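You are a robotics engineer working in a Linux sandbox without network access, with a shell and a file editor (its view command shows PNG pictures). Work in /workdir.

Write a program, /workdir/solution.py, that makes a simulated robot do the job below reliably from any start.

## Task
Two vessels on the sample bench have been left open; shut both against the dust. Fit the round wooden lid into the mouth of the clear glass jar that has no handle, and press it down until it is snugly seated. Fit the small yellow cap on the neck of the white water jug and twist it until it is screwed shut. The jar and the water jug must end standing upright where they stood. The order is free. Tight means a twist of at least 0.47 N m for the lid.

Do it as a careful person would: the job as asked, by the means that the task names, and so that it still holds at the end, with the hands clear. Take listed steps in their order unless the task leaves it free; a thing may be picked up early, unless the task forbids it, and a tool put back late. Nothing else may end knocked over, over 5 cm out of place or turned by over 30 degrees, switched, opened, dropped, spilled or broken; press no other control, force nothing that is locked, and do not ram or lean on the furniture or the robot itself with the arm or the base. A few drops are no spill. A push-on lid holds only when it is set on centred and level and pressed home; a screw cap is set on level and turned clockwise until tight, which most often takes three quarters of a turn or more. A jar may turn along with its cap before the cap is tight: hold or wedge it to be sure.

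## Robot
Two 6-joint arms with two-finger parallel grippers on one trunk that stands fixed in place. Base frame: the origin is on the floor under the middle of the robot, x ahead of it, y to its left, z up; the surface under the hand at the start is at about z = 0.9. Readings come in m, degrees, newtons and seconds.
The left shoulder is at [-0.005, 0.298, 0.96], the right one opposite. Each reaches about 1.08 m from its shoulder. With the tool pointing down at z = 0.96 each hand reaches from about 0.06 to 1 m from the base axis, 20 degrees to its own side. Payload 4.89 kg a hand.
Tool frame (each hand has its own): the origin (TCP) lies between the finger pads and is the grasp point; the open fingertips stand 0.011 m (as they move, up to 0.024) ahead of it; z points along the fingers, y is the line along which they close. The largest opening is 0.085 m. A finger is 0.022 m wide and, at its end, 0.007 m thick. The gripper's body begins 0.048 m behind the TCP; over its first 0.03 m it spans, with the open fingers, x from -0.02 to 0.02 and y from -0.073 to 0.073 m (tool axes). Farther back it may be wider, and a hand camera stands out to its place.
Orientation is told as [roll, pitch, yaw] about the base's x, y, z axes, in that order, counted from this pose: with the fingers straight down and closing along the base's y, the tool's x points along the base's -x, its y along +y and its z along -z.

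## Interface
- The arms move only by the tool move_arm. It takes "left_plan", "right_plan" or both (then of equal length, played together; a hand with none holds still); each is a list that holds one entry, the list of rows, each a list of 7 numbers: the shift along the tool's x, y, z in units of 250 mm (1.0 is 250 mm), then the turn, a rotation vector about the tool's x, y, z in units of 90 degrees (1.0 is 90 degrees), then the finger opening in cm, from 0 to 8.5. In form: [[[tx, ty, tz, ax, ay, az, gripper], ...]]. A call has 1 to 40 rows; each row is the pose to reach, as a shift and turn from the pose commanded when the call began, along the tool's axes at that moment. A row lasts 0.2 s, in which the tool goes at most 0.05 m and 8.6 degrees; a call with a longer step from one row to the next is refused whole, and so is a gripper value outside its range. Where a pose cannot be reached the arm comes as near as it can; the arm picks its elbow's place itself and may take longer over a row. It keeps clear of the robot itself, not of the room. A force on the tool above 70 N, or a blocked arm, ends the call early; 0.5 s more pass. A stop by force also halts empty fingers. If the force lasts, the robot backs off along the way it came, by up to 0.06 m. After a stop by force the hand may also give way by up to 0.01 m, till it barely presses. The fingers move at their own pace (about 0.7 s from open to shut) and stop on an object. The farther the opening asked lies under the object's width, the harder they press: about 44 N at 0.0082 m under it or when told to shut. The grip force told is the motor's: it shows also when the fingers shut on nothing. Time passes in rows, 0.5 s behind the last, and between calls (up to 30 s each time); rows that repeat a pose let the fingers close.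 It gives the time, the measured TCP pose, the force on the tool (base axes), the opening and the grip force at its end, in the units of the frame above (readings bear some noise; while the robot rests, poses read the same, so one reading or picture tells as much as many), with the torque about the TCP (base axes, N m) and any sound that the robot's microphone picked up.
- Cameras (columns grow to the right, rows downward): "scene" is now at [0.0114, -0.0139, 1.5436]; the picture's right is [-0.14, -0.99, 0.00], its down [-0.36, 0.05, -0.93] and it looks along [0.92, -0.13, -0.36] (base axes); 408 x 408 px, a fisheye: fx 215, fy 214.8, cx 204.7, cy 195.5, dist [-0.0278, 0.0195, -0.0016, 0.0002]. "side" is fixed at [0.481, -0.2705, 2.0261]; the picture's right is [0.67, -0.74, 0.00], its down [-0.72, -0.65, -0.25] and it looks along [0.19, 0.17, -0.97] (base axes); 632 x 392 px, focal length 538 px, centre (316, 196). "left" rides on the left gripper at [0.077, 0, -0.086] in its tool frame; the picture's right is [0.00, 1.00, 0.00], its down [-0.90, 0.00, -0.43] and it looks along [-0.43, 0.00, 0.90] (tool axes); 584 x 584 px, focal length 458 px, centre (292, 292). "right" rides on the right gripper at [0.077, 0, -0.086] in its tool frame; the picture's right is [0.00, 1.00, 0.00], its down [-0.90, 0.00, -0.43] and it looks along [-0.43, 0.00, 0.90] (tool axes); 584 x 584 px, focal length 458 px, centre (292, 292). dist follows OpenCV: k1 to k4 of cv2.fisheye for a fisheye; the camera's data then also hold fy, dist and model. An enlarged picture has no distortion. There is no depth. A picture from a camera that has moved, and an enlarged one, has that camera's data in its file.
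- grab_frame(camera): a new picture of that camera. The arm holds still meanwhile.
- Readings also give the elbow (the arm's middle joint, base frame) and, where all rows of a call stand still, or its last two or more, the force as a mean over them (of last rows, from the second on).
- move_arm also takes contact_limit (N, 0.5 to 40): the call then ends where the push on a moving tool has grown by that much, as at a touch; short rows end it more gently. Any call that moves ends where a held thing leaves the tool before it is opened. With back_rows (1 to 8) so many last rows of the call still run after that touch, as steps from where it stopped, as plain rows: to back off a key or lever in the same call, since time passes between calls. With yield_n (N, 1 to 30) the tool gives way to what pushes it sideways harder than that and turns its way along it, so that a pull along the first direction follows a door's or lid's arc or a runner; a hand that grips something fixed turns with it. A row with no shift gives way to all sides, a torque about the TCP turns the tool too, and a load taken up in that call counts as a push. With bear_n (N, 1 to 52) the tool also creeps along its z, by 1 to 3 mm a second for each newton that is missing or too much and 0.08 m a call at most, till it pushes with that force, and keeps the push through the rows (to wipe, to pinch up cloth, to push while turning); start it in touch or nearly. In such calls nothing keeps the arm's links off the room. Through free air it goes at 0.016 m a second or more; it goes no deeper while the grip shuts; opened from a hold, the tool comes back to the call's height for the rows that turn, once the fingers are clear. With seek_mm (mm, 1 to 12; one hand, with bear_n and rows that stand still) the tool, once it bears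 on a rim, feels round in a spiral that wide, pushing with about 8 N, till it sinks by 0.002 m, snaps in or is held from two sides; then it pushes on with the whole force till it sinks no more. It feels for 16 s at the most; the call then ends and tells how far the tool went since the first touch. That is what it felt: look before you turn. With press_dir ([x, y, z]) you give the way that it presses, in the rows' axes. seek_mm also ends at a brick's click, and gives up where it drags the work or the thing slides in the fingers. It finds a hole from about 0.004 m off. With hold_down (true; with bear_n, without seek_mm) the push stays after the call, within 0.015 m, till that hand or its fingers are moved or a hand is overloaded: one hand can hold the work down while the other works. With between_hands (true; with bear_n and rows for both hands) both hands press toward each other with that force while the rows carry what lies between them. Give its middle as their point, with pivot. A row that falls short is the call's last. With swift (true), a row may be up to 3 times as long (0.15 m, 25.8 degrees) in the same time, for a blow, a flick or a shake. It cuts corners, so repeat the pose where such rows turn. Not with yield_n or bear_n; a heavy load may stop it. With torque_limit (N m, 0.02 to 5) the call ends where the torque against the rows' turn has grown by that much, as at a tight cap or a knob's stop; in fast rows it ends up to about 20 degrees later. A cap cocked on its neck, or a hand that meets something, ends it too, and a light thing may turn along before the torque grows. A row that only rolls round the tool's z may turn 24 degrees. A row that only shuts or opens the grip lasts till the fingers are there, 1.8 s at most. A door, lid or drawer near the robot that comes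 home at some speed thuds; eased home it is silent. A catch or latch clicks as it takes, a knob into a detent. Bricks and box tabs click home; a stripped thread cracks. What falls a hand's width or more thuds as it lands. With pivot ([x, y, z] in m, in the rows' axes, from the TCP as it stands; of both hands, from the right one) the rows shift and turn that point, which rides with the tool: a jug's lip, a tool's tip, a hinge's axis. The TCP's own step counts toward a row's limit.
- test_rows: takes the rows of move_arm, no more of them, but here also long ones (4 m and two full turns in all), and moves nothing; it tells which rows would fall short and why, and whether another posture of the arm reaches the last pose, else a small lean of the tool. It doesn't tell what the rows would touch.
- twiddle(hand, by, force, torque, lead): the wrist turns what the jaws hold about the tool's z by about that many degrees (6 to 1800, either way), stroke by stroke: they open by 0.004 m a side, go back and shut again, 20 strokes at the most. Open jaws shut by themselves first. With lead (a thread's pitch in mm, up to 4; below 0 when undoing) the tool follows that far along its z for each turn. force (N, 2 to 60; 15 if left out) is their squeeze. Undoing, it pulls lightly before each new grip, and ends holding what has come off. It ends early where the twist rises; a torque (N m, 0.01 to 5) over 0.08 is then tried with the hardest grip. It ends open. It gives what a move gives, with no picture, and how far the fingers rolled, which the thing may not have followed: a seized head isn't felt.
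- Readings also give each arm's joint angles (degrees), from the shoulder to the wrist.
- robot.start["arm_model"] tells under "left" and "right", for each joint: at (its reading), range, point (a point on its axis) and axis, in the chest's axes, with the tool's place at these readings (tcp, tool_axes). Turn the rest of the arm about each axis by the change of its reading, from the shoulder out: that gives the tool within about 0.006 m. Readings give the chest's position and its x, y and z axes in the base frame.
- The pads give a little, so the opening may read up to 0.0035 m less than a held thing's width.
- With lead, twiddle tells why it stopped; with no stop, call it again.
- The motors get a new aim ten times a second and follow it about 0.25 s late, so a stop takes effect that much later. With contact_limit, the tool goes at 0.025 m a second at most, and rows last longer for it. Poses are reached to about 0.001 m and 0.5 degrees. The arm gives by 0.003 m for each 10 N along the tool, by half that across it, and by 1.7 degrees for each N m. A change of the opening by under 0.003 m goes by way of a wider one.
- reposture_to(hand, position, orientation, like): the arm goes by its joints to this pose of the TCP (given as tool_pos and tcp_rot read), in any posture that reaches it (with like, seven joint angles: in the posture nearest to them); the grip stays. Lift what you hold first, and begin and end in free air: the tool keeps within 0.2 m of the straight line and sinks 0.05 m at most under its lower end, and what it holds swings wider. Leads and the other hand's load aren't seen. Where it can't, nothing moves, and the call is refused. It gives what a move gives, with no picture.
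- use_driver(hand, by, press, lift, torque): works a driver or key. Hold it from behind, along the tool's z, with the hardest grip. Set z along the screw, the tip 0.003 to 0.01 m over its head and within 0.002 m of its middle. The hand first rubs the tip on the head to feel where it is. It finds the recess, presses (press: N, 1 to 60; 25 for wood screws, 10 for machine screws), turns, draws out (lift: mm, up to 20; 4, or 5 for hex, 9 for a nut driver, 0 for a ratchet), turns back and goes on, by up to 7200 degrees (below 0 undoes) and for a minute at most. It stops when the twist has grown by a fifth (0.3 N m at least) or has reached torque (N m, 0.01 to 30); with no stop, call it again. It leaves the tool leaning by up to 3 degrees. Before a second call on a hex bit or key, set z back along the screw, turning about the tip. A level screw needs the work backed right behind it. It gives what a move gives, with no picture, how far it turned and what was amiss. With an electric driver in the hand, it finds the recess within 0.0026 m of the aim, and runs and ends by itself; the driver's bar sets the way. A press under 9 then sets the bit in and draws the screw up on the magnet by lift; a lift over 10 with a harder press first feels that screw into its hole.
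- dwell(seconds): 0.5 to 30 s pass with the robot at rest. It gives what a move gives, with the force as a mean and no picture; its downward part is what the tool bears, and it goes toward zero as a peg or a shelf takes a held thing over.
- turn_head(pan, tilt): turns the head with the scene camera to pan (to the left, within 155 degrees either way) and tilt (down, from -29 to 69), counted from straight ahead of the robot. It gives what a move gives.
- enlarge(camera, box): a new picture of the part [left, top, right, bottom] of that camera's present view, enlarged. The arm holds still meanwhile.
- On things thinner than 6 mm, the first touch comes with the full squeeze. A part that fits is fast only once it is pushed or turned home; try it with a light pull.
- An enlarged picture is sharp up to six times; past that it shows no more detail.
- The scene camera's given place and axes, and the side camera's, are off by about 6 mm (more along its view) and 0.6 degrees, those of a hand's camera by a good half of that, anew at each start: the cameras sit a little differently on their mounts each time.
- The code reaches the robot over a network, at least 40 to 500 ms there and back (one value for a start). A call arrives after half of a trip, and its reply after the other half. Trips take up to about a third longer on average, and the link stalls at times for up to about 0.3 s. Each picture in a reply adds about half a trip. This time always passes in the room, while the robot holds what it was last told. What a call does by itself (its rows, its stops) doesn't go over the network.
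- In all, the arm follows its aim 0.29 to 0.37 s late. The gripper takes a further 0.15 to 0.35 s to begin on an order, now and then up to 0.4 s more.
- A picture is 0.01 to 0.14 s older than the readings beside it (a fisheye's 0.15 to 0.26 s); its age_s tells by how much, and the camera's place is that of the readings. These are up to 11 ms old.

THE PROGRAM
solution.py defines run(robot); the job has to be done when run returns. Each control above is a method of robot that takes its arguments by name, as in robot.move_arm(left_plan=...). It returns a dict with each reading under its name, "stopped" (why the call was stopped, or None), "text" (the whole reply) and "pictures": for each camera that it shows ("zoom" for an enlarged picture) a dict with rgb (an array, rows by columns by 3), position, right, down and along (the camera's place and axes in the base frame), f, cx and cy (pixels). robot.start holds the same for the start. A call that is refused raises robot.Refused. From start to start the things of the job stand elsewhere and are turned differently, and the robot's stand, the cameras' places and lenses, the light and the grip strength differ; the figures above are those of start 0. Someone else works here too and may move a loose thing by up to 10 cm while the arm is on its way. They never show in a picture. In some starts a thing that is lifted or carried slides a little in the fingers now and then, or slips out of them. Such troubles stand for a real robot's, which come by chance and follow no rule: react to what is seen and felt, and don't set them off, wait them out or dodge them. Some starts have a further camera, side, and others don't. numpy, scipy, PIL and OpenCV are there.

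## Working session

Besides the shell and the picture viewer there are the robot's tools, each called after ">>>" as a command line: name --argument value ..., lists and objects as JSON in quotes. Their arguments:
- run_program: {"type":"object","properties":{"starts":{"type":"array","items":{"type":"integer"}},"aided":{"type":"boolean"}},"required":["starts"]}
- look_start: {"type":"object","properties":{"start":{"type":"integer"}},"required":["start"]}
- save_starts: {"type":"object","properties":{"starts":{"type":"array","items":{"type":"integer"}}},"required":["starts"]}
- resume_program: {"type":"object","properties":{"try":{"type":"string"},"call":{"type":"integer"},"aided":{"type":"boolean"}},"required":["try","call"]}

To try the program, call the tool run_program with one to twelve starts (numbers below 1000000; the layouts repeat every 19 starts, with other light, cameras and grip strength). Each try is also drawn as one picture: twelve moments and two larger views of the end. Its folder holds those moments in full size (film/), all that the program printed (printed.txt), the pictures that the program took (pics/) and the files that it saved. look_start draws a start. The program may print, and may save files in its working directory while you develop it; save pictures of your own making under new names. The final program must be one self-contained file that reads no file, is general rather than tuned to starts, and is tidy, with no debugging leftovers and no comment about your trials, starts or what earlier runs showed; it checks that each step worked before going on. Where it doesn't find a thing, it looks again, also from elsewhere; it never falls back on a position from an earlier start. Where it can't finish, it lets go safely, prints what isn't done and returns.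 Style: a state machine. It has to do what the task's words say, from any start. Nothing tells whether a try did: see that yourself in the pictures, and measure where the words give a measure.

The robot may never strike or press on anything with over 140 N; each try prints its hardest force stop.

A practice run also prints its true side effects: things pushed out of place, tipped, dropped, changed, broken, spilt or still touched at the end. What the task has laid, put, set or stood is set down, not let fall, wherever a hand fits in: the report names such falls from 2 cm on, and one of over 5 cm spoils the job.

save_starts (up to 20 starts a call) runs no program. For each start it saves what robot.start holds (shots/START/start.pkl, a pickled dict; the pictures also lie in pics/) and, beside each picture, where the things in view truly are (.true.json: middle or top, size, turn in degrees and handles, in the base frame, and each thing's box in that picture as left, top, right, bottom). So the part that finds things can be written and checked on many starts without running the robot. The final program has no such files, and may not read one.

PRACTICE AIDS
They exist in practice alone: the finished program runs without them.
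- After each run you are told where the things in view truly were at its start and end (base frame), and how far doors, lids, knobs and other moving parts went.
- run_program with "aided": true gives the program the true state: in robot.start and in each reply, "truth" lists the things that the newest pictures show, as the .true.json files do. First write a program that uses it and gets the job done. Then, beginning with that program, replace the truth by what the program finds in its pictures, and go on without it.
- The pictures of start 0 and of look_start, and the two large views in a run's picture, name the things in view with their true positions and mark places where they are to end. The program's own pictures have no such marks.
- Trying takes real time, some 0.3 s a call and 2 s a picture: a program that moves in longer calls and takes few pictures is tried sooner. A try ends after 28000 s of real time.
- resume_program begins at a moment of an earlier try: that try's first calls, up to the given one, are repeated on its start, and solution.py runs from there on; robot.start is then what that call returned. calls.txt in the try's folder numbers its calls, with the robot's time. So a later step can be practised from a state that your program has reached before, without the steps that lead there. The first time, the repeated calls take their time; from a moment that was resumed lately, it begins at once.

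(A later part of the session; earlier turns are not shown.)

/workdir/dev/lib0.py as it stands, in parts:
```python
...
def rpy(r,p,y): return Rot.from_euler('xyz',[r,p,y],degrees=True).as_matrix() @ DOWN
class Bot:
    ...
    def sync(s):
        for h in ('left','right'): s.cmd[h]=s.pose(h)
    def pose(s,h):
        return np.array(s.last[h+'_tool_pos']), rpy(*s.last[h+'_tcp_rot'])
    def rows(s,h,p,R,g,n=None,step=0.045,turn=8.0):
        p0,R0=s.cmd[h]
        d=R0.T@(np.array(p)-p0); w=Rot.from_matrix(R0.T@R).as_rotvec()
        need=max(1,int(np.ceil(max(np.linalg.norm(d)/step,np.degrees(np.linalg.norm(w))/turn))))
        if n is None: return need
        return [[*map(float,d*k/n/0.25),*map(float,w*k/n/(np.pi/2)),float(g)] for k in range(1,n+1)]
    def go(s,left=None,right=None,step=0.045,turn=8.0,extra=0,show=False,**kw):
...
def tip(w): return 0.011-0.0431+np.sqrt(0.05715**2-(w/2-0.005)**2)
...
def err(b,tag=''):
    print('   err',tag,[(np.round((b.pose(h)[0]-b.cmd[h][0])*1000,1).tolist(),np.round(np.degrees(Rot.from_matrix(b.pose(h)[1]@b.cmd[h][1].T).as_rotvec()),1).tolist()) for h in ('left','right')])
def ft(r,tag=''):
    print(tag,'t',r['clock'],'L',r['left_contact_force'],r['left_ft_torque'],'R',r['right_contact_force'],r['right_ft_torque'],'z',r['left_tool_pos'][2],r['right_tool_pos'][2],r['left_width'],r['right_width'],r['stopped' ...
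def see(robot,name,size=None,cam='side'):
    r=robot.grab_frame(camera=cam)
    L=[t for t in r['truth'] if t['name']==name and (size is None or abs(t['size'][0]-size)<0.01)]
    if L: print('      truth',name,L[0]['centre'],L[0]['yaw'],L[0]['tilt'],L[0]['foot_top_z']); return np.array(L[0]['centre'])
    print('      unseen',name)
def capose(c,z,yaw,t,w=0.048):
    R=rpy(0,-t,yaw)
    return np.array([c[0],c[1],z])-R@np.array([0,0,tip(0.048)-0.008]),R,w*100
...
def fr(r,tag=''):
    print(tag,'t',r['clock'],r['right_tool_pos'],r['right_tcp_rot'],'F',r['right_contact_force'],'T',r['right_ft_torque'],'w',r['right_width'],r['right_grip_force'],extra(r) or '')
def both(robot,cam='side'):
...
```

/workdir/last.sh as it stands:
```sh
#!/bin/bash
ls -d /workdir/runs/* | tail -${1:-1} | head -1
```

View /workdir/v/a.png

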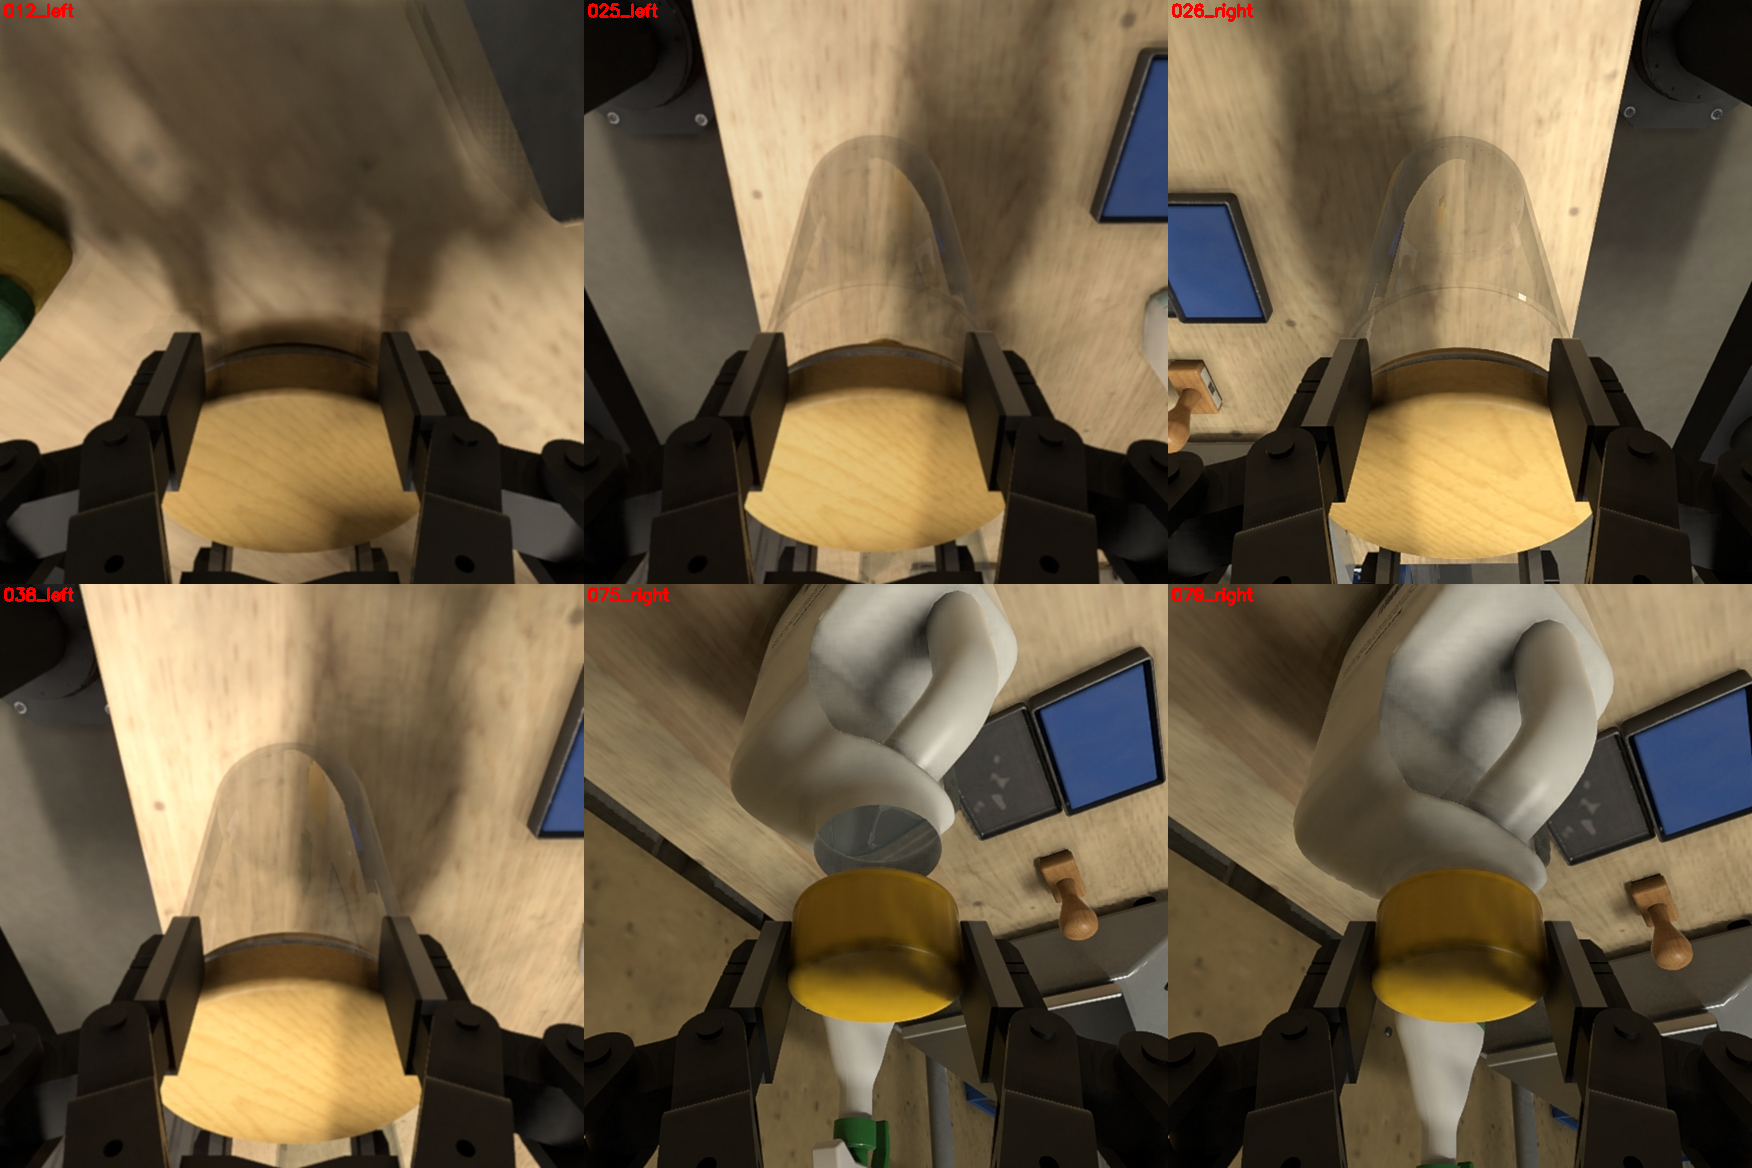

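```bash
cd /workdir; cat > dev/e7.py <<'E'
def run(robot):
    b=Bot(robot)
    cap=see(robot,'lid',0.048); jug=see(robot,'deionised water jug'); lid=see(robot,'lid',0.1)
    look=rpy(0,-64.5,-90)
    b.go(left=([0.5,0.33,1.33],look,8.5),right=([0.5,-0.15,1.15],rpy(0,0,0),5),extra=2); robot.grab_frame(camera='left'); print(b.pose('right'))
    b.go(right=([0.5,-0.15,1.15],rpy(0,0,90),5),extra=2); robot.grab_frame(camera='left'); print(b.pose('right'))
    b.go(right=([0.5,-0.15,1.15],rpy(0,0,90),7),extra=2); robot.grab_frame(camera='left')
    b.go(left=([lid[0],lid[1],1.1],rpy(0,0,0),0))
    b.go(left=([lid[0],lid[1],0.96],rpy(0,0,0),0))
    r=b.go(left=([lid[0],lid[1],0.94],rpy(0,0,0),0),step=0.002,contact_limit=4); ft(r,'touch')
    r=b.go(left=([lid[0]-0.06,lid[1]+0.0,r['left_tool_pos'][2]],rpy(0,0,0),0),step=0.006,bear_n=6); ft(r,'drag'); print(r['left_tool_pos']); see(robot,'lid',0.1)
    b.go(left=([lid[0]-0.06,lid[1],1.1],rpy(0,0,0),0)); err(b); b.sync()
    b.go(left=([0.35,0.3,1.25],rpy(0,0,0),0))
    T=20;Y=20
    b.go(right=capose(cap,1.1,Y,T,0.07)); b.go(right=capose(cap,1.0,Y,T,0.07)); cap=see(robot,'lid',0.048,'right')
    b.go(right=capose(cap,0.9135,Y,T,0.07),step=0.015)
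    r=b.go(right=capose(cap,0.9135,Y,T,0.0),extra=2); fr(r,'grip')
    r=b.go(right=capose(cap,1.16,Y,T,0.0),step=0.03); 
    Y=70
    r=b.go(right=capose(jug,1.16,Y,T,0.0),step=0.03); jug=see(robot,'deionised water jug',None,'right')
    r=b.go(right=capose(jug,1.125,Y,T,0.0),step=0.01); jug=see(robot,'deionised water jug',None,'right'); err(b)
    r=b.go(right=capose(jug,1.08,Y,T,0.0),step=0.002,contact_limit=4); fr(r,'touch'); both(robot,'right')
    z=r['right_tool_pos'][2]-capose(jug,0,Y,T)[0][2]
    def loaded(y,z,F,g):
        p,R,_=capose(jug,z,y,T); f=R.T@[0,0,-F]
        return p+R@(f*[0.00015,0.00015,0.0003]),R,g
    def arc(y0,y1,z0,z1,F,g,turn=6,**kw):
        n=max(1,int(np.ceil(abs(y1-y0)/turn))); p0,R0=b.cmd['right']; rows=[]
        for k in range(1,n+1):
            p,R,_=loaded(y0+(y1-y0)*k/n,z0+(z1-z0)*k/n,F,g)
            rows.append([*map(float,R0.T@(p-p0)/0.25),*map(float,Rot.from_matrix(R0.T@R).as_rotvec()/(np.pi/2)),g])
        b.last=robot.move_arm(right_plan=[rows+[rows[-1]]*2],**kw); b.cmd['right']=(p,R); b.grip['right']=g
        return b.last
    for k in range(3):
        r=b.go(right=loaded(Y,z,8,0),step=0.002,extra=2); fr(r,'load')
        dz=-0.0009 if k<2 else -0.0005
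        r=arc(Y,Y-(80 if k<2 else 70),z,z+dz,8,0); z+=dz; fr(r,'turn'); both(robot,'right')
        if k==2: break
        b.go(right=loaded(Y-80,z,0,0),step=0.002); r=b.go(right=loaded(Y-80,z,0,6),extra=1); fr(r,'open')
        arc(Y-80,Y,z,z,0,6,turn=8); r=b.go(right=loaded(Y,z,0,0),extra=1); fr(r,'shut')
    y=Y-70
    for F in (20,35,50):
        r=b.go(right=loaded(y,z,F,0),step=0.002,extra=2); fr(r,'load'); both(robot,'right')
    for k in range(8):
        r=arc(y,y-6,z,z,50,0,turn=2); y-=6; fr(r,'turn'); both(robot,'right')
        if r['right_ft_torque'][2]>0.7: break
    r=b.go(right=loaded(y,z,0,0),step=0.002,extra=2); fr(r,'unload'); both(robot,'right')
    r=b.go(right=loaded(y,z,0,6),extra=1); fr(r,'open'); both(robot,'right')
    r=b.go(right=loaded(y,z+0.06,0,6),extra=1); both(robot,'right')
E
cat dev/lib0.py dev/e7.py > solution.py
```

```text
(no output)
```

>>> run_program --starts '[2]' --aided true

```text
start 2: the program ran to its end; ended at 101 s after 73 calls; force stops 0; side effects: none; picture: runs/009_start2/film.png
truly, at the start (base frame, m): sample jar middle [0.533, 0.007, 0.982], turned 80.0 degrees; deionised water jug middle [0.821, -0.095, 0.999], turned -164.0 degrees; measuring jug middle [0.58, -0.308, 0.972], turned -70.0 degrees; lid middle [0.58, 0.21, 0.913], turned 90.0 degrees; lid middle [0.54, -0.15, 0.911], turned 90.0 degrees
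truly, at the end (base frame, m): sample jar middle [0.533, 0.007, 0.982], turned 80.0 degrees; deionised water jug middle [0.824, -0.098, 0.999], turned 171.0 degrees; lid middle [0.824, -0.098, 1.091], turned -138.0 degrees; ink pad middle [0.76, 0.052, 0.908], turned -90.0 degrees; spray bottle middle [0.98, 0.15, 1.035], turned -90.0 degrees; rubber stamp middle [0.78, 0.192, 0.939], turned -90.0 degrees; measuring jug middle [0.58, -0.308, 0.972], turned -70.0 degrees; analyser plug middle [1.039, -0.39, 1.06], turned 90.0 degrees; sponge middle [0.54, 0.35, 0.916]; lid middle [0.521, 0.21, 0.913], turned 90.0 degrees; analyser cord middle [0.917, -0.438, 0.944]
truly, parts that move: sample scale tare button slides from 0 (shut) to 2 (open) mm: -0 at the start, -0 to -0 on the way, -0 at the end; left sample bench drawer slides from 0 (shut) to 415 (open) mm: 0 at the start, 0 to 0 on the way, 0 at the end; right sample bench drawer slides from 0 (shut) to 415 (open) mm: 0 at the start, 0 to 0 on the way, 0 at the end; spray bottle trigger turns from 0 (shut) to 20 (open) degrees: -0 at the start, -0 to -0 on the way, -0 at the end
91.0 0 rel 280
load t 78.3 [0.8166, -0.093, 1.1068] [0.1, -20.3, -0.2] F [-5.5, 2.6, 16.7] T [-0.06, 0.05, -0.02] w 0.0476 26.5 
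      jug [0.823, -0.092, 0.999] -171.0 0 cap [0.824, -0.093, 1.091] -90.0 0 rel 279
load t 80.2 [0.8166, -0.0924, 1.1067] [0.3, -20.6, -0.2] F [-7.5, 3.3, 22.3] T [-0.08, 0.05, -0.01] w 0.0476 26.9 
      jug [0.824, -0.092, 0.999] -170.0 0 cap [0.824, -0.092, 1.091] -90.0 0 rel 280
turn t 82.1 [0.8162, -0.0919, 1.1065] [0.4, -21.0, -6.1] F [-5.3, 4.0, 21.5] T [-0.01, 0.05, 0.03] w 0.0476 27.3 
      jug [0.823, -0.092, 0.999] -171.0 0 cap [0.823, -0.092, 1.091] -96.0 0 rel 285
turn t 83.9 [0.8167, -0.0917, 1.1066] [0.6, -20.7, -12.2] F [-3.9, 2.4, 21.1] T [-0.01, -0.09, 0.05] w 0.0476 26.9 
      jug [0.824, -0.093, 0.999] -171.0 0 cap [0.824, -0.093, 1.091] -102.0 0 rel 291
turn t 85.8 [0.8171, -0.0914, 1.1067] [0.6, -20.6, -18.1] F [-4.4, 4.9, 22.9] T [-0.09, -0.08, 0.05] w 0.0476 26.5 
      jug [0.824, -0.093, 0.999] -171.0 0 cap [0.824, -0.094, 1.091] -108.0 1 rel 297
turn t 87.6 [0.8188, -0.091, 1.1065] [0.6, -20.8, -24.1] F [1.0, 4.5, 23.0] T [-0.14, -0.1, 0.16] w 0.0476 26.3 
      jug [0.825, -0.093, 0.999] -174.0 0 cap [0.825, -0.094, 1.091] -114.0 1 rel 300
turn t 89.5 [0.8201, -0.0926, 1.1061] [0.7, -21.1, -29.9] F [6.2, 1.2, 23.6] T [-0.24, -0.05, 0.19] w 0.0476 26.6 
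      jug [0.826, -0.096, 0.999] -179.0 0 cap [0.826, -0.096, 1.091] -120.0 0 rel 301
turn t 91.3 [0.8197, -0.0934, 1.1061] [0.8, -21.0, -35.8] F [5.1, -1.8, 22.0] T [-0.28, -0.15, 0.16] w 0.0476 26.7 
      jug [0.826, -0.097, 0.999] 179.0 0 cap [0.826, -0.097, 1.091] -126.0 0 rel 305
turn t 93.2 [0.8199, -0.0933, 1.1061] [1.0, -21.0, -42.0] F [0.4, -1.6, 22.8] T [-0.17, -0.23, 0.37] w 0.0476 26.3 
      jug [0.825, -0.098, 0.999] 177.0 0 cap [0.825, -0.098, 1.091] -132.0 0 rel 309
turn t 95.0 [0.8198, -0.0926, 1.1057] [1.0, -20.8, -47.8] F [-0.6, -1.5, 21.6] T [-0.16, -0.2, 0.3] w 0.0476 26.4 
      jug [0.825, -0.098, 0.999] 172.0 0 cap [0.825, -0.098, 1.091] -137.0 0 rel 309
unload t 97.9 [0.8198, -0.0917, 1.106] [0.7, -20.2, -48.3] F [0.2, -0.6, 1.0] T [0.13, -0.35, 0.01] w 0.0476 26.4 
      jug [0.824, -0.097, 0.999] 171.0 0 cap [0.824, -0.097, 1.091] -137.0 0 rel 308
open t 99.6 [0.8185, -0.0913, 1.1069] [0.3, -19.9, -48.1] F [0.0, -0.5, 0.2] T [0.0, 0.02, 0.03] w 0.0607 0.0 
      jug [0.824, -0.098, 0.999] 171.0 0 cap [0.824, -0.098, 1.091] -138.0 0 rel 309
      jug [0.824, -0.098, 0.999] 171.0 0 cap [0.824, -0.098, 1.091] -138.0 0 rel 309
```

```bash
cd /workdir; head -48 $(./last.sh)/printed.txt | cut -c1-200
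```

```text
      truth lid [0.54, -0.15, 0.911] 90.0 0 [0.9, 0.922]
      truth deionised water jug [0.821, -0.095, 0.999] -164.0 0 [0.9, 1.098]
      truth lid [0.58, 0.21, 0.913] 90.0 0 [0.9, 0.925]
(array([ 0.5   , -0.1494,  1.1503]), array([[-1.        ,  0.        ,  0.        ],
       [ 0.        ,  0.99999848,  0.00174533],
       [ 0.        ,  0.00174533, -0.99999848]]))
(array([ 0.4996, -0.15  ,  1.1504]), array([[ 0.00174533, -0.9999924 ,  0.0034876 ],
       [-0.99999695, -0.00173923,  0.00175141],
       [-0.00174533, -0.00349065, -0.99999238]]))
STOP stopped in row 8 (left hand): the force on the tool changed by as much as was asked; the commanded pose now lies on the row's line, as far along as the tool got
touch t 17.7 L [0.5, 0.9, 0.3] [0.02, 0.01, -0.01] R [0.4, -0.1, -0.3] [0.02, 0.02, -0.02] z 0.9493 1.1504 0.0 0.0704 stopped in row 8 (left hand): the force on the tool changed by as much as was aske
drag t 20.6 L [2.0, -0.1, 4.0] [0.0, -0.03, -0.02] R [-0.1, 0.1, 0.3] [-0.05, 0.02, -0.03] z 0.9493 1.1503 0.0 0.0704  
[0.5203, 0.2103, 0.9493]
      truth lid [0.521, 0.21, 0.913] 90.0 0 [0.9, 0.925]
   err  [([0.0, 0.4, -2.5], [0.0, 0.1, 0.0]), ([-0.3, 0.1, 0.3], [0.1, -0.2, -0.0])]
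      truth lid [0.54, -0.15, 0.911] 90.0 0 [0.9, 0.922]
grip t 32.0 [0.5354, -0.1521, 0.9262] [0.2, -20.0, 19.9] F [0.4, -0.5, -0.2] T [-0.01, 0.01, 0.02] w 0.0478 26.2 
      truth deionised water jug [0.821, -0.095, 0.999] -164.0 0 [0.9, 1.098]
      truth deionised water jug [0.821, -0.095, 0.999] -164.0 0 [0.9, 1.098]
   err  [([-0.7, 0.1, -0.3], [-0.1, -0.1, 0.1]), ([-0.6, -0.2, -0.7], [-0.1, 0.1, 0.1])]
STOP stopped in row 17 (right hand): the force on the tool changed by as much as was asked; the commanded pose now lies on the row's line, as far along as the tool got
touch t 43.0 [0.8185, -0.0998, 1.1086] [0.0, -19.9, 70.1] F [-0.5, 0.3, 0.2] T [0.02, -0.1, 0.0] w 0.0478 26.5 ["stopped in row 17 (right hand): the force on the tool changed by as much as was asked; 
      jug [0.82, -0.095, 0.999] -164.0 0 cap [0.82, -0.095, 1.093] 140.0 0 rel 56
load t 44.7 [0.8191, -0.0992, 1.1086] [0.1, -19.8, 70.1] F [-2.5, -2.6, 3.4] T [-0.01, 0.04, -0.01] w 0.0478 26.8 
turn t 48.5 [0.8172, -0.0933, 1.108] [-0.3, -20.0, -10.1] F [1.3, 0.7, 5.0] T [-0.33, 0.06, 0.07] w 0.0478 26.2 
      jug [0.822, -0.094, 0.999] -169.0 1 cap [0.822, -0.095, 1.093] 60.0 1 rel 131
open t 51.3 [0.8171, -0.0944, 1.1081] [0.1, -19.8, -10.2] F [-0.7, 0.2, -0.2] T [0.0, -0.01, 0.0] w 0.0608 0.1 
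shut t 56.4 [0.82, -0.0987, 1.108] [-0.1, -20.5, 70.0] F [-0.4, 0.1, -0.1] T [-0.02, 0.0, -0.01] w 0.0477 27.0 
load t 58.1 [0.82, -0.0988, 1.108] [-0.1, -20.6, 70.1] F [0.9, 0.4, 3.7] T [0.02, 0.02, 0.02] w 0.0477 26.5 
turn t 62.0 [0.8165, -0.0924, 1.1072] [0.2, -20.3, -9.9] F [-2.3, 1.5, 3.0] T [0.09, -0.01, 0.06] w 0.0477 26.8 
      jug [0.823, -0.093, 0.999] -170.0 0 cap [0.823, -0.093, 1.092] -20.0 0 rel 210
open t 64.8 [0.8165, -0.0936, 1.1073] [0.0, -19.8, -9.9] F [0.0, -0.2, -0.1] T [0.01, 0.01, -0.02] w 0.061 0.0 
shut t 69.9 [0.8203, -0.0991, 1.1076] [0.1, -20.4, 70.1] F [0.1, -0.1, -0.8] T [0.0, 0.01, 0.01] w 0.0476 27.2 
load t 71.4 [0.8203, -0.099, 1.1076] [0.0, -20.4, 70.1] F [0.3, -2.2, 3.2] T [-0.01, 0.04, 0.02] w 0.0476 26.6 
turn t 74.8 [0.8166, -0.0935, 1.1069] [0.2, -20.2, -0.1] F [-2.8, 2.8, 5.8] T [-0.05, -0.07, -0.01] w 0.0476 26.8 
      jug [0.823, -0.093, 0.999] -170.0 0 cap [0.824, -0.093, 1.091] -90.0 1 rel 280
load t 76.5 [0.8165, -0.0931, 1.1068] [0.1, -20.3, -0.1] F [-1.6, 2.8, 10.7] T [-0.1, -0.04, 0.01] w 0.0476 26.6 
      jug [0.823, -0.092, 0.999] -171.0 0 cap [0.824, -0.093, 1.091] -91.0 0 rel 280
load t 78.3 [0.8166, -0.093, 1.1068] [0.1, -20.3, -0.2] F [-5.5, 2.6, 16.7] T [-0.06, 0.05, -0.02] w 0.0476 26.5 
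      jug [0.823, -0.092, 0.999] -171.0 0 cap [0.824, -0.093, 1.091] -90.0 0 rel 279
load t 80.2 [0.8166, -0.0924, 1.1067] [0.3, -20.6, -0.2] F [-7.5, 3.3, 22.3] T [-0.08, 0.05, -0.01] w 0.0476 26.9 
      jug [0.824, -0.092, 0.999] -170.0 0 cap [0.824, -0.092, 1.091] -90.0 0 rel 280
turn t 82.1 [0.8162, -0.0919, 1.1065] [0.4, -21.0, -6.1] F [-5.3, 4.0, 21.5] T [-0.01, 0.05, 0.03] w 0.0476 27.3 
      jug [0.823, -0.092, 0.999] -171.0 0 cap [0.823, -0.092, 1.091] -96.0 0 rel 285
turn t 83.9 [0.8167, -0.0917, 1.1066] [0.6, -20.7, -12.2] F [-3.9, 2.4, 21.1] T [-0.01, -0.09, 0.05] w 0.0476 26.9 
      jug [0.824, -0.093, 0.999] -171.0 0 cap [0.824, -0.093, 1.091] -102.0 0 rel 291
turn t 85.8 [0.8171, -0.0914, 1.1067] [0.6, -20.6, -18.1] F [-4.4, 4.9, 22.9] T [-0.09, -0.08, 0.05] w 0.0476 26.5 
      jug [0.824, -0.093, 0.999] -171.0 0 cap [0.824, -0.094, 1.091] -108.0 1 rel 297
```

```bash
cd /workdir; cat > dev/e8.py <<'E'
def run(robot):
    b=Bot(robot); b.grip['right']=6
    jug=see(robot,'lid',0.048,'right'); T=20; Y=35
    b.go(right=capose(jug,1.15,Y,T,0.06)); b.go(right=capose(jug,1.0935,Y,T,0.06),step=0.01)
    r=b.go(right=capose(jug,1.0935,Y,T,0.0),extra=3); fr(r,'shut')
    ax=np.array([jug[0],jug[1],0])
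    def step(F,turn):
        p,R=b.cmd['right']; f=np.array(b.last['right_contact_force'])
        d=(f-[0,0,F])*[0.0003,0.0003,0.00055]
        Q=Rot.from_euler('z',-turn,degrees=True).as_matrix()
        r=b.go(right=(ax+Q@(p+d-ax),Q@R,0),step=0.004,turn=2,extra=3)
        pm,Rm=b.pose('right'); lever=pm-ax; f=np.array(r['right_contact_force']); t=np.array(r['right_ft_torque'])
        lever[2]-=0.9; M=t+np.cross(lever,f)
        fr(r,'F%d turn%d'%(F,turn)); print('      M',np.round(M,2)); both(robot,'right'); return M[2]
    for F in (20,40,55,55): step(F,0)
    for k in range(8):
        if step(55,5)>0.8: break
    for F in (30,5): step(F,0)
    r=b.go(right=(*b.cmd['right'],6),extra=1); fr(r,'open'); both(robot,'right')
    r=b.go(right=capose(jug,1.15,Y-30,T,0.06),extra=1); both(robot,'right')
E
cat dev/lib0.py dev/e8.py > solution.py
cat > grid.py <<'E'
import cv2, json, numpy as np, glob
from scipy.spatial.transform import Rotation as Rot
fs=sorted(glob.glob('runs/009_start2/pics/*_left.png'))[1:4]
out=[]
for f,lab in zip(fs,('x','y','y')):
    c=json.load(open(f[:-3]+'json')); im=cv2.imread(f)
    # orthophoto on plane y=-0.15 : 0.5 m wide, 1 px = 0.7 mm
    s=0.0007; n=700
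    X,Z=np.meshgrid(0.5+(np.arange(n)-n/2)*s, 1.15+0.42-np.arange(n)*s)
    P=np.stack([X,np.full_like(X,-0.15),Z],-1)-c['position']
    d=P@c['along']; u=c['cx']+c['f']*(P@c['right'])/d-0.5; v=c['cy']+c['f']*(P@c['down'])/d-0.5
    o=cv2.remap(im,u.astype('f4'),v.astype('f4'),1); o=(255*(o/255.)**0.55).astype('u1')
    for k in range(-10,11):
        x=int(n/2+k*0.02/s); cv2.line(o,(x,0),(x,n),(0,255,0) if k%5==0 else (0,130,0),1) if abs(k)<=6 else None
    for k in range(-2,21):
        y=int((0.42-k*0.02)/s); cv2.line(o,(150,y),(550,y),(0,255,0) if k%5==0 else (0,130,0),1); cv2.putText(o,str(k*2),(120,y),0,0.4,(0,0,255))
    out.append(o[:,90:610])
cv2.imwrite('v/a.png',np.hstack(out))
E
python3 grid.py
```

```text
(no output)
```

>>> resume_program --try "runs/009_start2" --call 73 --aided true

```text
start 2: the program ran to its end; ended at 141 s after 36 calls; force stops 0; side effects: none; picture: runs/010_start2/film.png
truly, at the start (base frame, m): sample jar middle [0.533, 0.007, 0.982], turned 80.0 degrees; deionised water jug middle [0.821, -0.095, 0.999], turned -164.0 degrees; measuring jug middle [0.58, -0.308, 0.972], turned -70.0 degrees; lid middle [0.58, 0.21, 0.913], turned 90.0 degrees; lid middle [0.54, -0.15, 0.911], turned 90.0 degrees
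truly, at the end (base frame, m): sample jar middle [0.533, 0.007, 0.982], turned 80.0 degrees; deionised water jug middle [0.824, -0.096, 0.999], turned 171.0 degrees; lid middle [0.824, -0.096, 1.091], turned -138.0 degrees; ink pad middle [0.76, 0.052, 0.908], turned -90.0 degrees; spray bottle middle [0.98, 0.15, 1.035], turned -90.0 degrees; measuring jug middle [0.58, -0.308, 0.972], turned -70.0 degrees; rubber stamp middle [0.78, 0.192, 0.939], turned -90.0 degrees; analyser plug middle [1.039, -0.39, 1.06], turned 90.0 degrees; sponge middle [0.54, 0.35, 0.916]; lid middle [0.522, 0.21, 0.913], turned 90.0 degrees; analyser cord middle [0.917, -0.438, 0.944]
truly, parts that move: sample scale tare button slides from 0 (shut) to 2 (open) mm: -0 at the start, -0 to -0 on the way, -0 at the end; left sample bench drawer slides from 0 (shut) to 415 (open) mm: 0 at the start, 0 to 0 on the way, 0 at the end; right sample bench drawer slides from 0 (shut) to 415 (open) mm: 0 at the start, 0 to 0 on the way, 0 at the end
 27.0 
      M [ 0.41 -0.73  0.33]
      jug [0.823, -0.096, 0.999] 173.0 0 cap [0.823, -0.096, 1.091] -136.0 0 rel 309
F55 turn5 t 119.5 [0.8143, -0.1007, 1.0876] [-0.3, -22.2, 26.0] F [-7.9, -3.5, 53.1] T [0.25, -0.16, 0.43] w 0.048 26.8 
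      M [ 0.66 -1.18  0.42]
      jug [0.823, -0.096, 0.999] 172.0 0 cap [0.823, -0.096, 1.091] -137.0 0 rel 309
F55 turn5 t 121.6 [0.8122, -0.1006, 1.0864] [0.0, -22.3, 20.9] F [-3.5, -1.9, 52.4] T [0.31, -0.08, 0.43] w 0.0485 27.1 
      M [ 0.42 -0.17  0.43]
      jug [0.823, -0.096, 0.999] 172.0 0 cap [0.823, -0.096, 1.091] -137.0 0 rel 309
F55 turn5 t 123.7 [0.8096, -0.1001, 1.0852] [0.4, -22.3, 15.1] F [-5.8, -2.4, 51.9] T [0.33, -0.17, 0.24] w 0.0485 27.0 
      M [ 0.56 -0.55  0.25]
      jug [0.823, -0.096, 0.999] 172.0 0 cap [0.823, -0.096, 1.091] -137.0 0 rel 309
F55 turn5 t 125.7 [0.8079, -0.0992, 1.0838] [0.6, -22.3, 10.3] F [-7.1, -1.3, 52.6] T [0.42, -0.16, 0.27] w 0.0489 26.4 
      M [ 0.49 -0.67  0.27]
      jug [0.823, -0.096, 0.999] 172.0 0 cap [0.823, -0.096, 1.091] -137.0 0 rel 309
F55 turn5 t 127.8 [0.8064, -0.0982, 1.081] [0.2, -22.4, 5.4] F [-0.7, -0.6, 49.7] T [-0.03, -0.35, 0.22] w 0.051 27.0 
      M [-0.03  0.35  0.23]
      jug [0.823, -0.096, 0.999] 172.0 0 cap [0.823, -0.096, 1.091] -137.0 0 rel 309
F55 turn5 t 129.9 [0.8051, -0.097, 1.0788] [0.5, -22.3, 0.6] F [-8.6, -2.1, 49.9] T [0.27, -0.41, 0.39] w 0.0524 26.7 
      M [ 0.6  -1.05  0.42]
      jug [0.824, -0.096, 0.999] 171.0 0 cap [0.824, -0.096, 1.091] -138.0 0 rel 309
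F55 turn5 t 131.9 [0.8032, -0.0953, 1.0768] [0.8, -22.9, -4.6] F [-4.8, 0.3, 52.1] T [0.11, -0.68, 0.46] w 0.0534 26.9 
      M [ 0.09 -0.5   0.46]
      jug [0.824, -0.096, 0.999] 171.0 0 cap [0.824, -0.096, 1.091] -138.0 0 rel 309
F30 turn0 t 134.2 [0.8034, -0.0952, 1.0769] [0.8, -22.0, -4.7] F [-1.1, 0.6, 32.4] T [0.24, -0.58, 0.35] w 0.0534 26.4 
      M [ 0.16 -0.14  0.34]
      jug [0.824, -0.096, 0.999] 171.0 0 cap [0.824, -0.096, 1.091] -138.0 0 rel 309
F5 turn0 t 136.5 [0.8037, -0.095, 1.0776] [0.4, -20.5, -5.0] F [0.5, 2.2, 10.6] T [0.16, -0.19, 0.12] w 0.0527 27.3 
      M [-0.22  0.1   0.08]
      jug [0.824, -0.096, 0.999] 171.0 0 cap [0.824, -0.096, 1.091] -138.0 0 rel 309
open t 139.3 [0.8032, -0.0943, 1.0801] [0.3, -20.7, -4.9] F [0.6, -0.6, -0.2] T [-0.01, -0.02, 0.0] w 0.0604 0.2 
      jug [0.824, -0.096, 0.999] 171.0 0 cap [0.824, -0.096, 1.091] -138.0 0 rel 309
      jug [0.824, -0.096, 0.999] 171.0 0 cap [0.824, -0.096, 1.091] -138.0 0 rel 309
```

View /workdir/v/a.png

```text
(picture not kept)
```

```bash
cd /workdir; head -22 $(./last.sh)/printed.txt | cut -c1-200
```

```text
      truth lid [0.823, -0.096, 1.091] -136.0 0 [1.08, 1.102]
shut t 107.2 [0.8182, -0.0995, 1.1075] [-0.1, -19.8, 35.2] F [-0.9, 0.5, 0.1] T [0.04, 0.01, 0.03] w 0.0476 27.0 
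F20 turn0 t 109.0 [0.818, -0.0996, 1.1074] [-0.3, -20.5, 35.3] F [1.1, 0.4, 18.5] T [0.01, -0.03, 0.05] w 0.0476 26.3 
      M [-0.14  0.29  0.05]
      jug [0.823, -0.096, 0.999] 173.0 0 cap [0.823, -0.096, 1.091] -136.0 0 rel 309
F40 turn0 t 111.1 [0.8183, -0.0995, 1.1018] [-0.5, -21.0, 35.4] F [-0.6, -0.5, 26.9] T [0.09, -0.13, 0.08] w 0.0476 26.7 
      M [ 0.1  -0.12  0.08]
      jug [0.823, -0.096, 0.999] 173.0 0 cap [0.823, -0.096, 1.091] -136.0 0 rel 309
F55 turn0 t 113.3 [0.8178, -0.1001, 1.0907] [-1.0, -21.3, 35.6] F [1.3, -0.7, 36.1] T [-0.07, -0.24, 0.12] w 0.0476 26.0 
      M [-0.08  0.2   0.13]
      jug [0.823, -0.096, 0.999] 173.0 0 cap [0.823, -0.096, 1.091] -136.0 0 rel 309
F55 turn0 t 115.4 [0.8178, -0.1002, 1.09] [-1.5, -21.9, 35.7] F [-0.4, 1.3, 52.1] T [-0.21, -0.34, 0.03] w 0.0476 26.5 
      M [-0.68 -0.15  0.02]
      jug [0.823, -0.096, 0.999] 173.0 0 cap [0.823, -0.096, 1.091] -136.0 0 rel 309
F55 turn5 t 117.5 [0.8162, -0.1007, 1.0888] [-0.9, -22.0, 31.0] F [-4.7, -3.2, 52.2] T [0.05, -0.2, 0.33] w 0.0476 27.0 
      M [ 0.41 -0.73  0.33]
      jug [0.823, -0.096, 0.999] 173.0 0 cap [0.823, -0.096, 1.091] -136.0 0 rel 309
F55 turn5 t 119.5 [0.8143, -0.1007, 1.0876] [-0.3, -22.2, 26.0] F [-7.9, -3.5, 53.1] T [0.25, -0.16, 0.43] w 0.048 26.8 
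      M [ 0.66 -1.18  0.42]
      jug [0.823, -0.096, 0.999] 172.0 0 cap [0.823, -0.096, 1.091] -137.0 0 rel 309
F55 turn5 t 121.6 [0.8122, -0.1006, 1.0864] [0.0, -22.3, 20.9] F [-3.5, -1.9, 52.4] T [0.31, -0.08, 0.43] w 0.0485 27.1 
      M [ 0.42 -0.17  0.43]
```

```bash
cd /workdir; cat > dev/e9.py <<'E'
def top(c,z,yaw,t,w):
    R=rpy(0,-t,yaw)
    return np.array([c[0],c[1],z])-R@np.array([0.011 if t>2 else 0,0,tip(w)]),R,w*100
def run(robot):
    b=Bot(robot); b.grip['right']=6
    jug=see(robot,'lid',0.048,'right'); T=20; Y=50; W=0.038
    b.go(right=top(jug,1.15,Y,T,W),extra=2); b.go(right=top(jug,1.11,Y,T,W),step=0.01); b.sync(); b.go(right=top(jug,1.107,Y,T,W),step=0.01)
    r=b.go(right=top(jug,1.09,Y,T,W),step=0.001,contact_limit=3); fr(r,'touch')
    ax=np.array([jug[0],jug[1],0])
    def step(F,turn):
        p,R=b.cmd['right']; f=np.array(b.last['right_contact_force'])
        d=(f-[0,0,F])*[0.0003,0.0003,0.0005]
        Q=Rot.from_euler('z',-turn,degrees=True).as_matrix()
        r=b.go(right=(ax+Q@(p+d-ax),Q@R,W*100),step=0.004,turn=2,extra=3)
        pm,Rm=b.pose('right'); lever=pm-ax; f=np.array(r['right_contact_force']); t=np.array(r['right_ft_torque'])
        lever[2]-=0.9; M=t+np.cross(lever,f)
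        fr(r,'F%d turn%d'%(F,turn)); print('      M',np.round(M,2)); both(robot,'right'); return M[2]
    for F in (15,30,45,55,55): step(F,0)
    for k in range(9):
        if step(55,5)>0.8: break
    for F in (30,5): step(F,0)
    r=b.go(right=top(jug,1.15,Y-40,T,W),extra=1); both(robot,'right')
E
cat dev/lib0.py dev/e9.py > solution.py
```

```text
(no output)
```

>>> resume_program --try "runs/009_start2" --call 73 --aided true

```text
start 2: the program ran to its end; ended at 143 s after 39 calls; force stops 0; side effects: water can/cap is still touched; picture: runs/011_start2/film.png
truly, at the start (base frame, m): sample jar middle [0.533, 0.007, 0.982], turned 80.0 degrees; deionised water jug middle [0.821, -0.095, 0.999], turned -164.0 degrees; measuring jug middle [0.58, -0.308, 0.972], turned -70.0 degrees; lid middle [0.58, 0.21, 0.913], turned 90.0 degrees; lid middle [0.54, -0.15, 0.911], turned 90.0 degrees
truly, at the end (base frame, m): sample jar middle [0.533, 0.007, 0.982], turned 80.0 degrees; deionised water jug middle [0.816, -0.102, 0.999], turned 161.0 degrees; lid middle [0.816, -0.102, 1.091], turned -155.0 degrees; ink pad middle [0.76, 0.052, 0.908], turned -90.0 degrees; spray bottle middle [0.98, 0.15, 1.035], turned -90.0 degrees; rubber stamp middle [0.78, 0.192, 0.939], turned -90.0 degrees; measuring jug middle [0.58, -0.308, 0.972], turned -70.0 degrees; analyser plug middle [1.039, -0.39, 1.06], turned 90.0 degrees; analyser cord middle [0.917, -0.438, 0.944]; sponge middle [0.54, 0.35, 0.916]; lid middle [0.522, 0.21, 0.913], turned 90.0 degrees
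truly, parts that move: spray bottle trigger turns from 0 (shut) to 20 (open) degrees: -0 at the start, -0 to -0 on the way, -0 at the end
 -139.0 0 rel 312
F55 turn5 t 122.3 [0.8221, -0.0924, 1.1242] [-2.1, -21.5, 42.1] F [0.0, 1.7, 52.6] T [-0.52, -0.37, 0.65] w 0.0444 15.9 
      M [-0.71 -0.32  0.65]
      jug [0.823, -0.096, 0.999] 173.0 0 cap [0.823, -0.096, 1.091] -143.0 0 rel 316
F55 turn5 t 124.4 [0.8238, -0.0919, 1.1239] [-2.5, -21.9, 36.8] F [4.0, 1.8, 54.6] T [-0.64, -0.46, 0.44] w 0.0439 13.8 
      M [-0.82  0.39  0.43]
      jug [0.823, -0.096, 0.999] 173.0 0 cap [0.823, -0.096, 1.09] -144.0 0 rel 317
F55 turn5 t 126.4 [0.8265, -0.0924, 1.1236] [-2.4, -22.1, 31.8] F [8.6, 0.5, 53.3] T [-0.73, -0.52, 0.41] w 0.0451 14.7 
      M [-0.65  1.22  0.38]
      jug [0.823, -0.096, 0.999] 173.0 0 cap [0.823, -0.096, 1.09] -144.0 0 rel 317
F55 turn5 t 128.5 [0.8302, -0.0943, 1.1227] [-1.7, -21.9, 26.0] F [9.6, -3.7, 53.9] T [-0.65, -0.34, 0.26] w 0.0468 17.6 
      M [0.27 1.41 0.22]
      jug [0.823, -0.096, 0.999] 173.0 0 cap [0.823, -0.096, 1.09] -144.0 0 rel 317
F55 turn5 t 130.5 [0.8326, -0.0932, 1.0979] [-0.2, -20.2, 20.2] F [5.0, 1.3, 16.0] T [-0.02, 0.22, -0.03] w 0.0879 3.7 
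      M [-0.23  1.06 -0.03]
      jug [0.818, -0.096, 1.001] 172.0 3 cap [0.814, -0.096, 1.092] -144.0 3 rel 316
F55 turn5 t 133.0 [0.8356, -0.0951, 1.0925] [0.1, -20.4, 15.5] F [11.0, 0.7, 40.2] T [-0.16, 0.61, 0.15] w 0.0879 0.0 
      M [-0.26  2.22  0.15]
      jug [0.82, -0.098, 1.0] 170.0 2 cap [0.817, -0.098, 1.092] -147.0 2 rel 317
F55 turn5 t 135.1 [0.8389, -0.0999, 1.0873] [0.4, -20.2, 10.4] F [9.3, -9.4, 42.6] T [0.01, 0.8, 0.22] w 0.0879 0.1 
      M [1.6  1.86 0.11]
      jug [0.818, -0.1, 1.0] 165.0 1 cap [0.817, -0.099, 1.091] -151.0 1 rel 316
F55 turn5 t 137.1 [0.8406, -0.1038, 1.0785] [1.0, -19.7, 5.1] F [7.4, -8.4, 37.7] T [0.47, 0.92, 0.25] w 0.0879 0.1 
      M [1.68 1.58 0.16]
      jug [0.816, -0.1, 1.0] 161.0 1 cap [0.816, -0.099, 1.091] -155.0 1 rel 316
F30 turn0 t 139.0 [0.8415, -0.1043, 1.0783] [1.0, -19.9, 5.0] F [2.6, -5.3, 31.4] T [0.54, 0.6, 0.14] w 0.0879 0.0 
      M [1.22 0.48 0.06]
      jug [0.816, -0.1, 0.999] 161.0 1 cap [0.816, -0.1, 1.091] -155.0 1 rel 316
F5 turn0 t 141.4 [0.8412, -0.1051, 1.0812] [0.3, -19.8, 5.1] F [-3.4, -2.4, 14.9] T [0.2, 0.19, 0.06] w 0.0877 0.1 
      M [ 0.5  -0.7  -0.01]
      jug [0.816, -0.1, 0.999] 161.0 1 cap [0.817, -0.099, 1.091] -155.0 1 rel 316
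STOP stopped in row 3 (right hand): the held thing left the tool; the commanded pose is now the measured one
      jug [0.816, -0.102, 0.999] 161.0 0 cap [0.816, -0.102, 1.091] -155.0 0 rel 316
```

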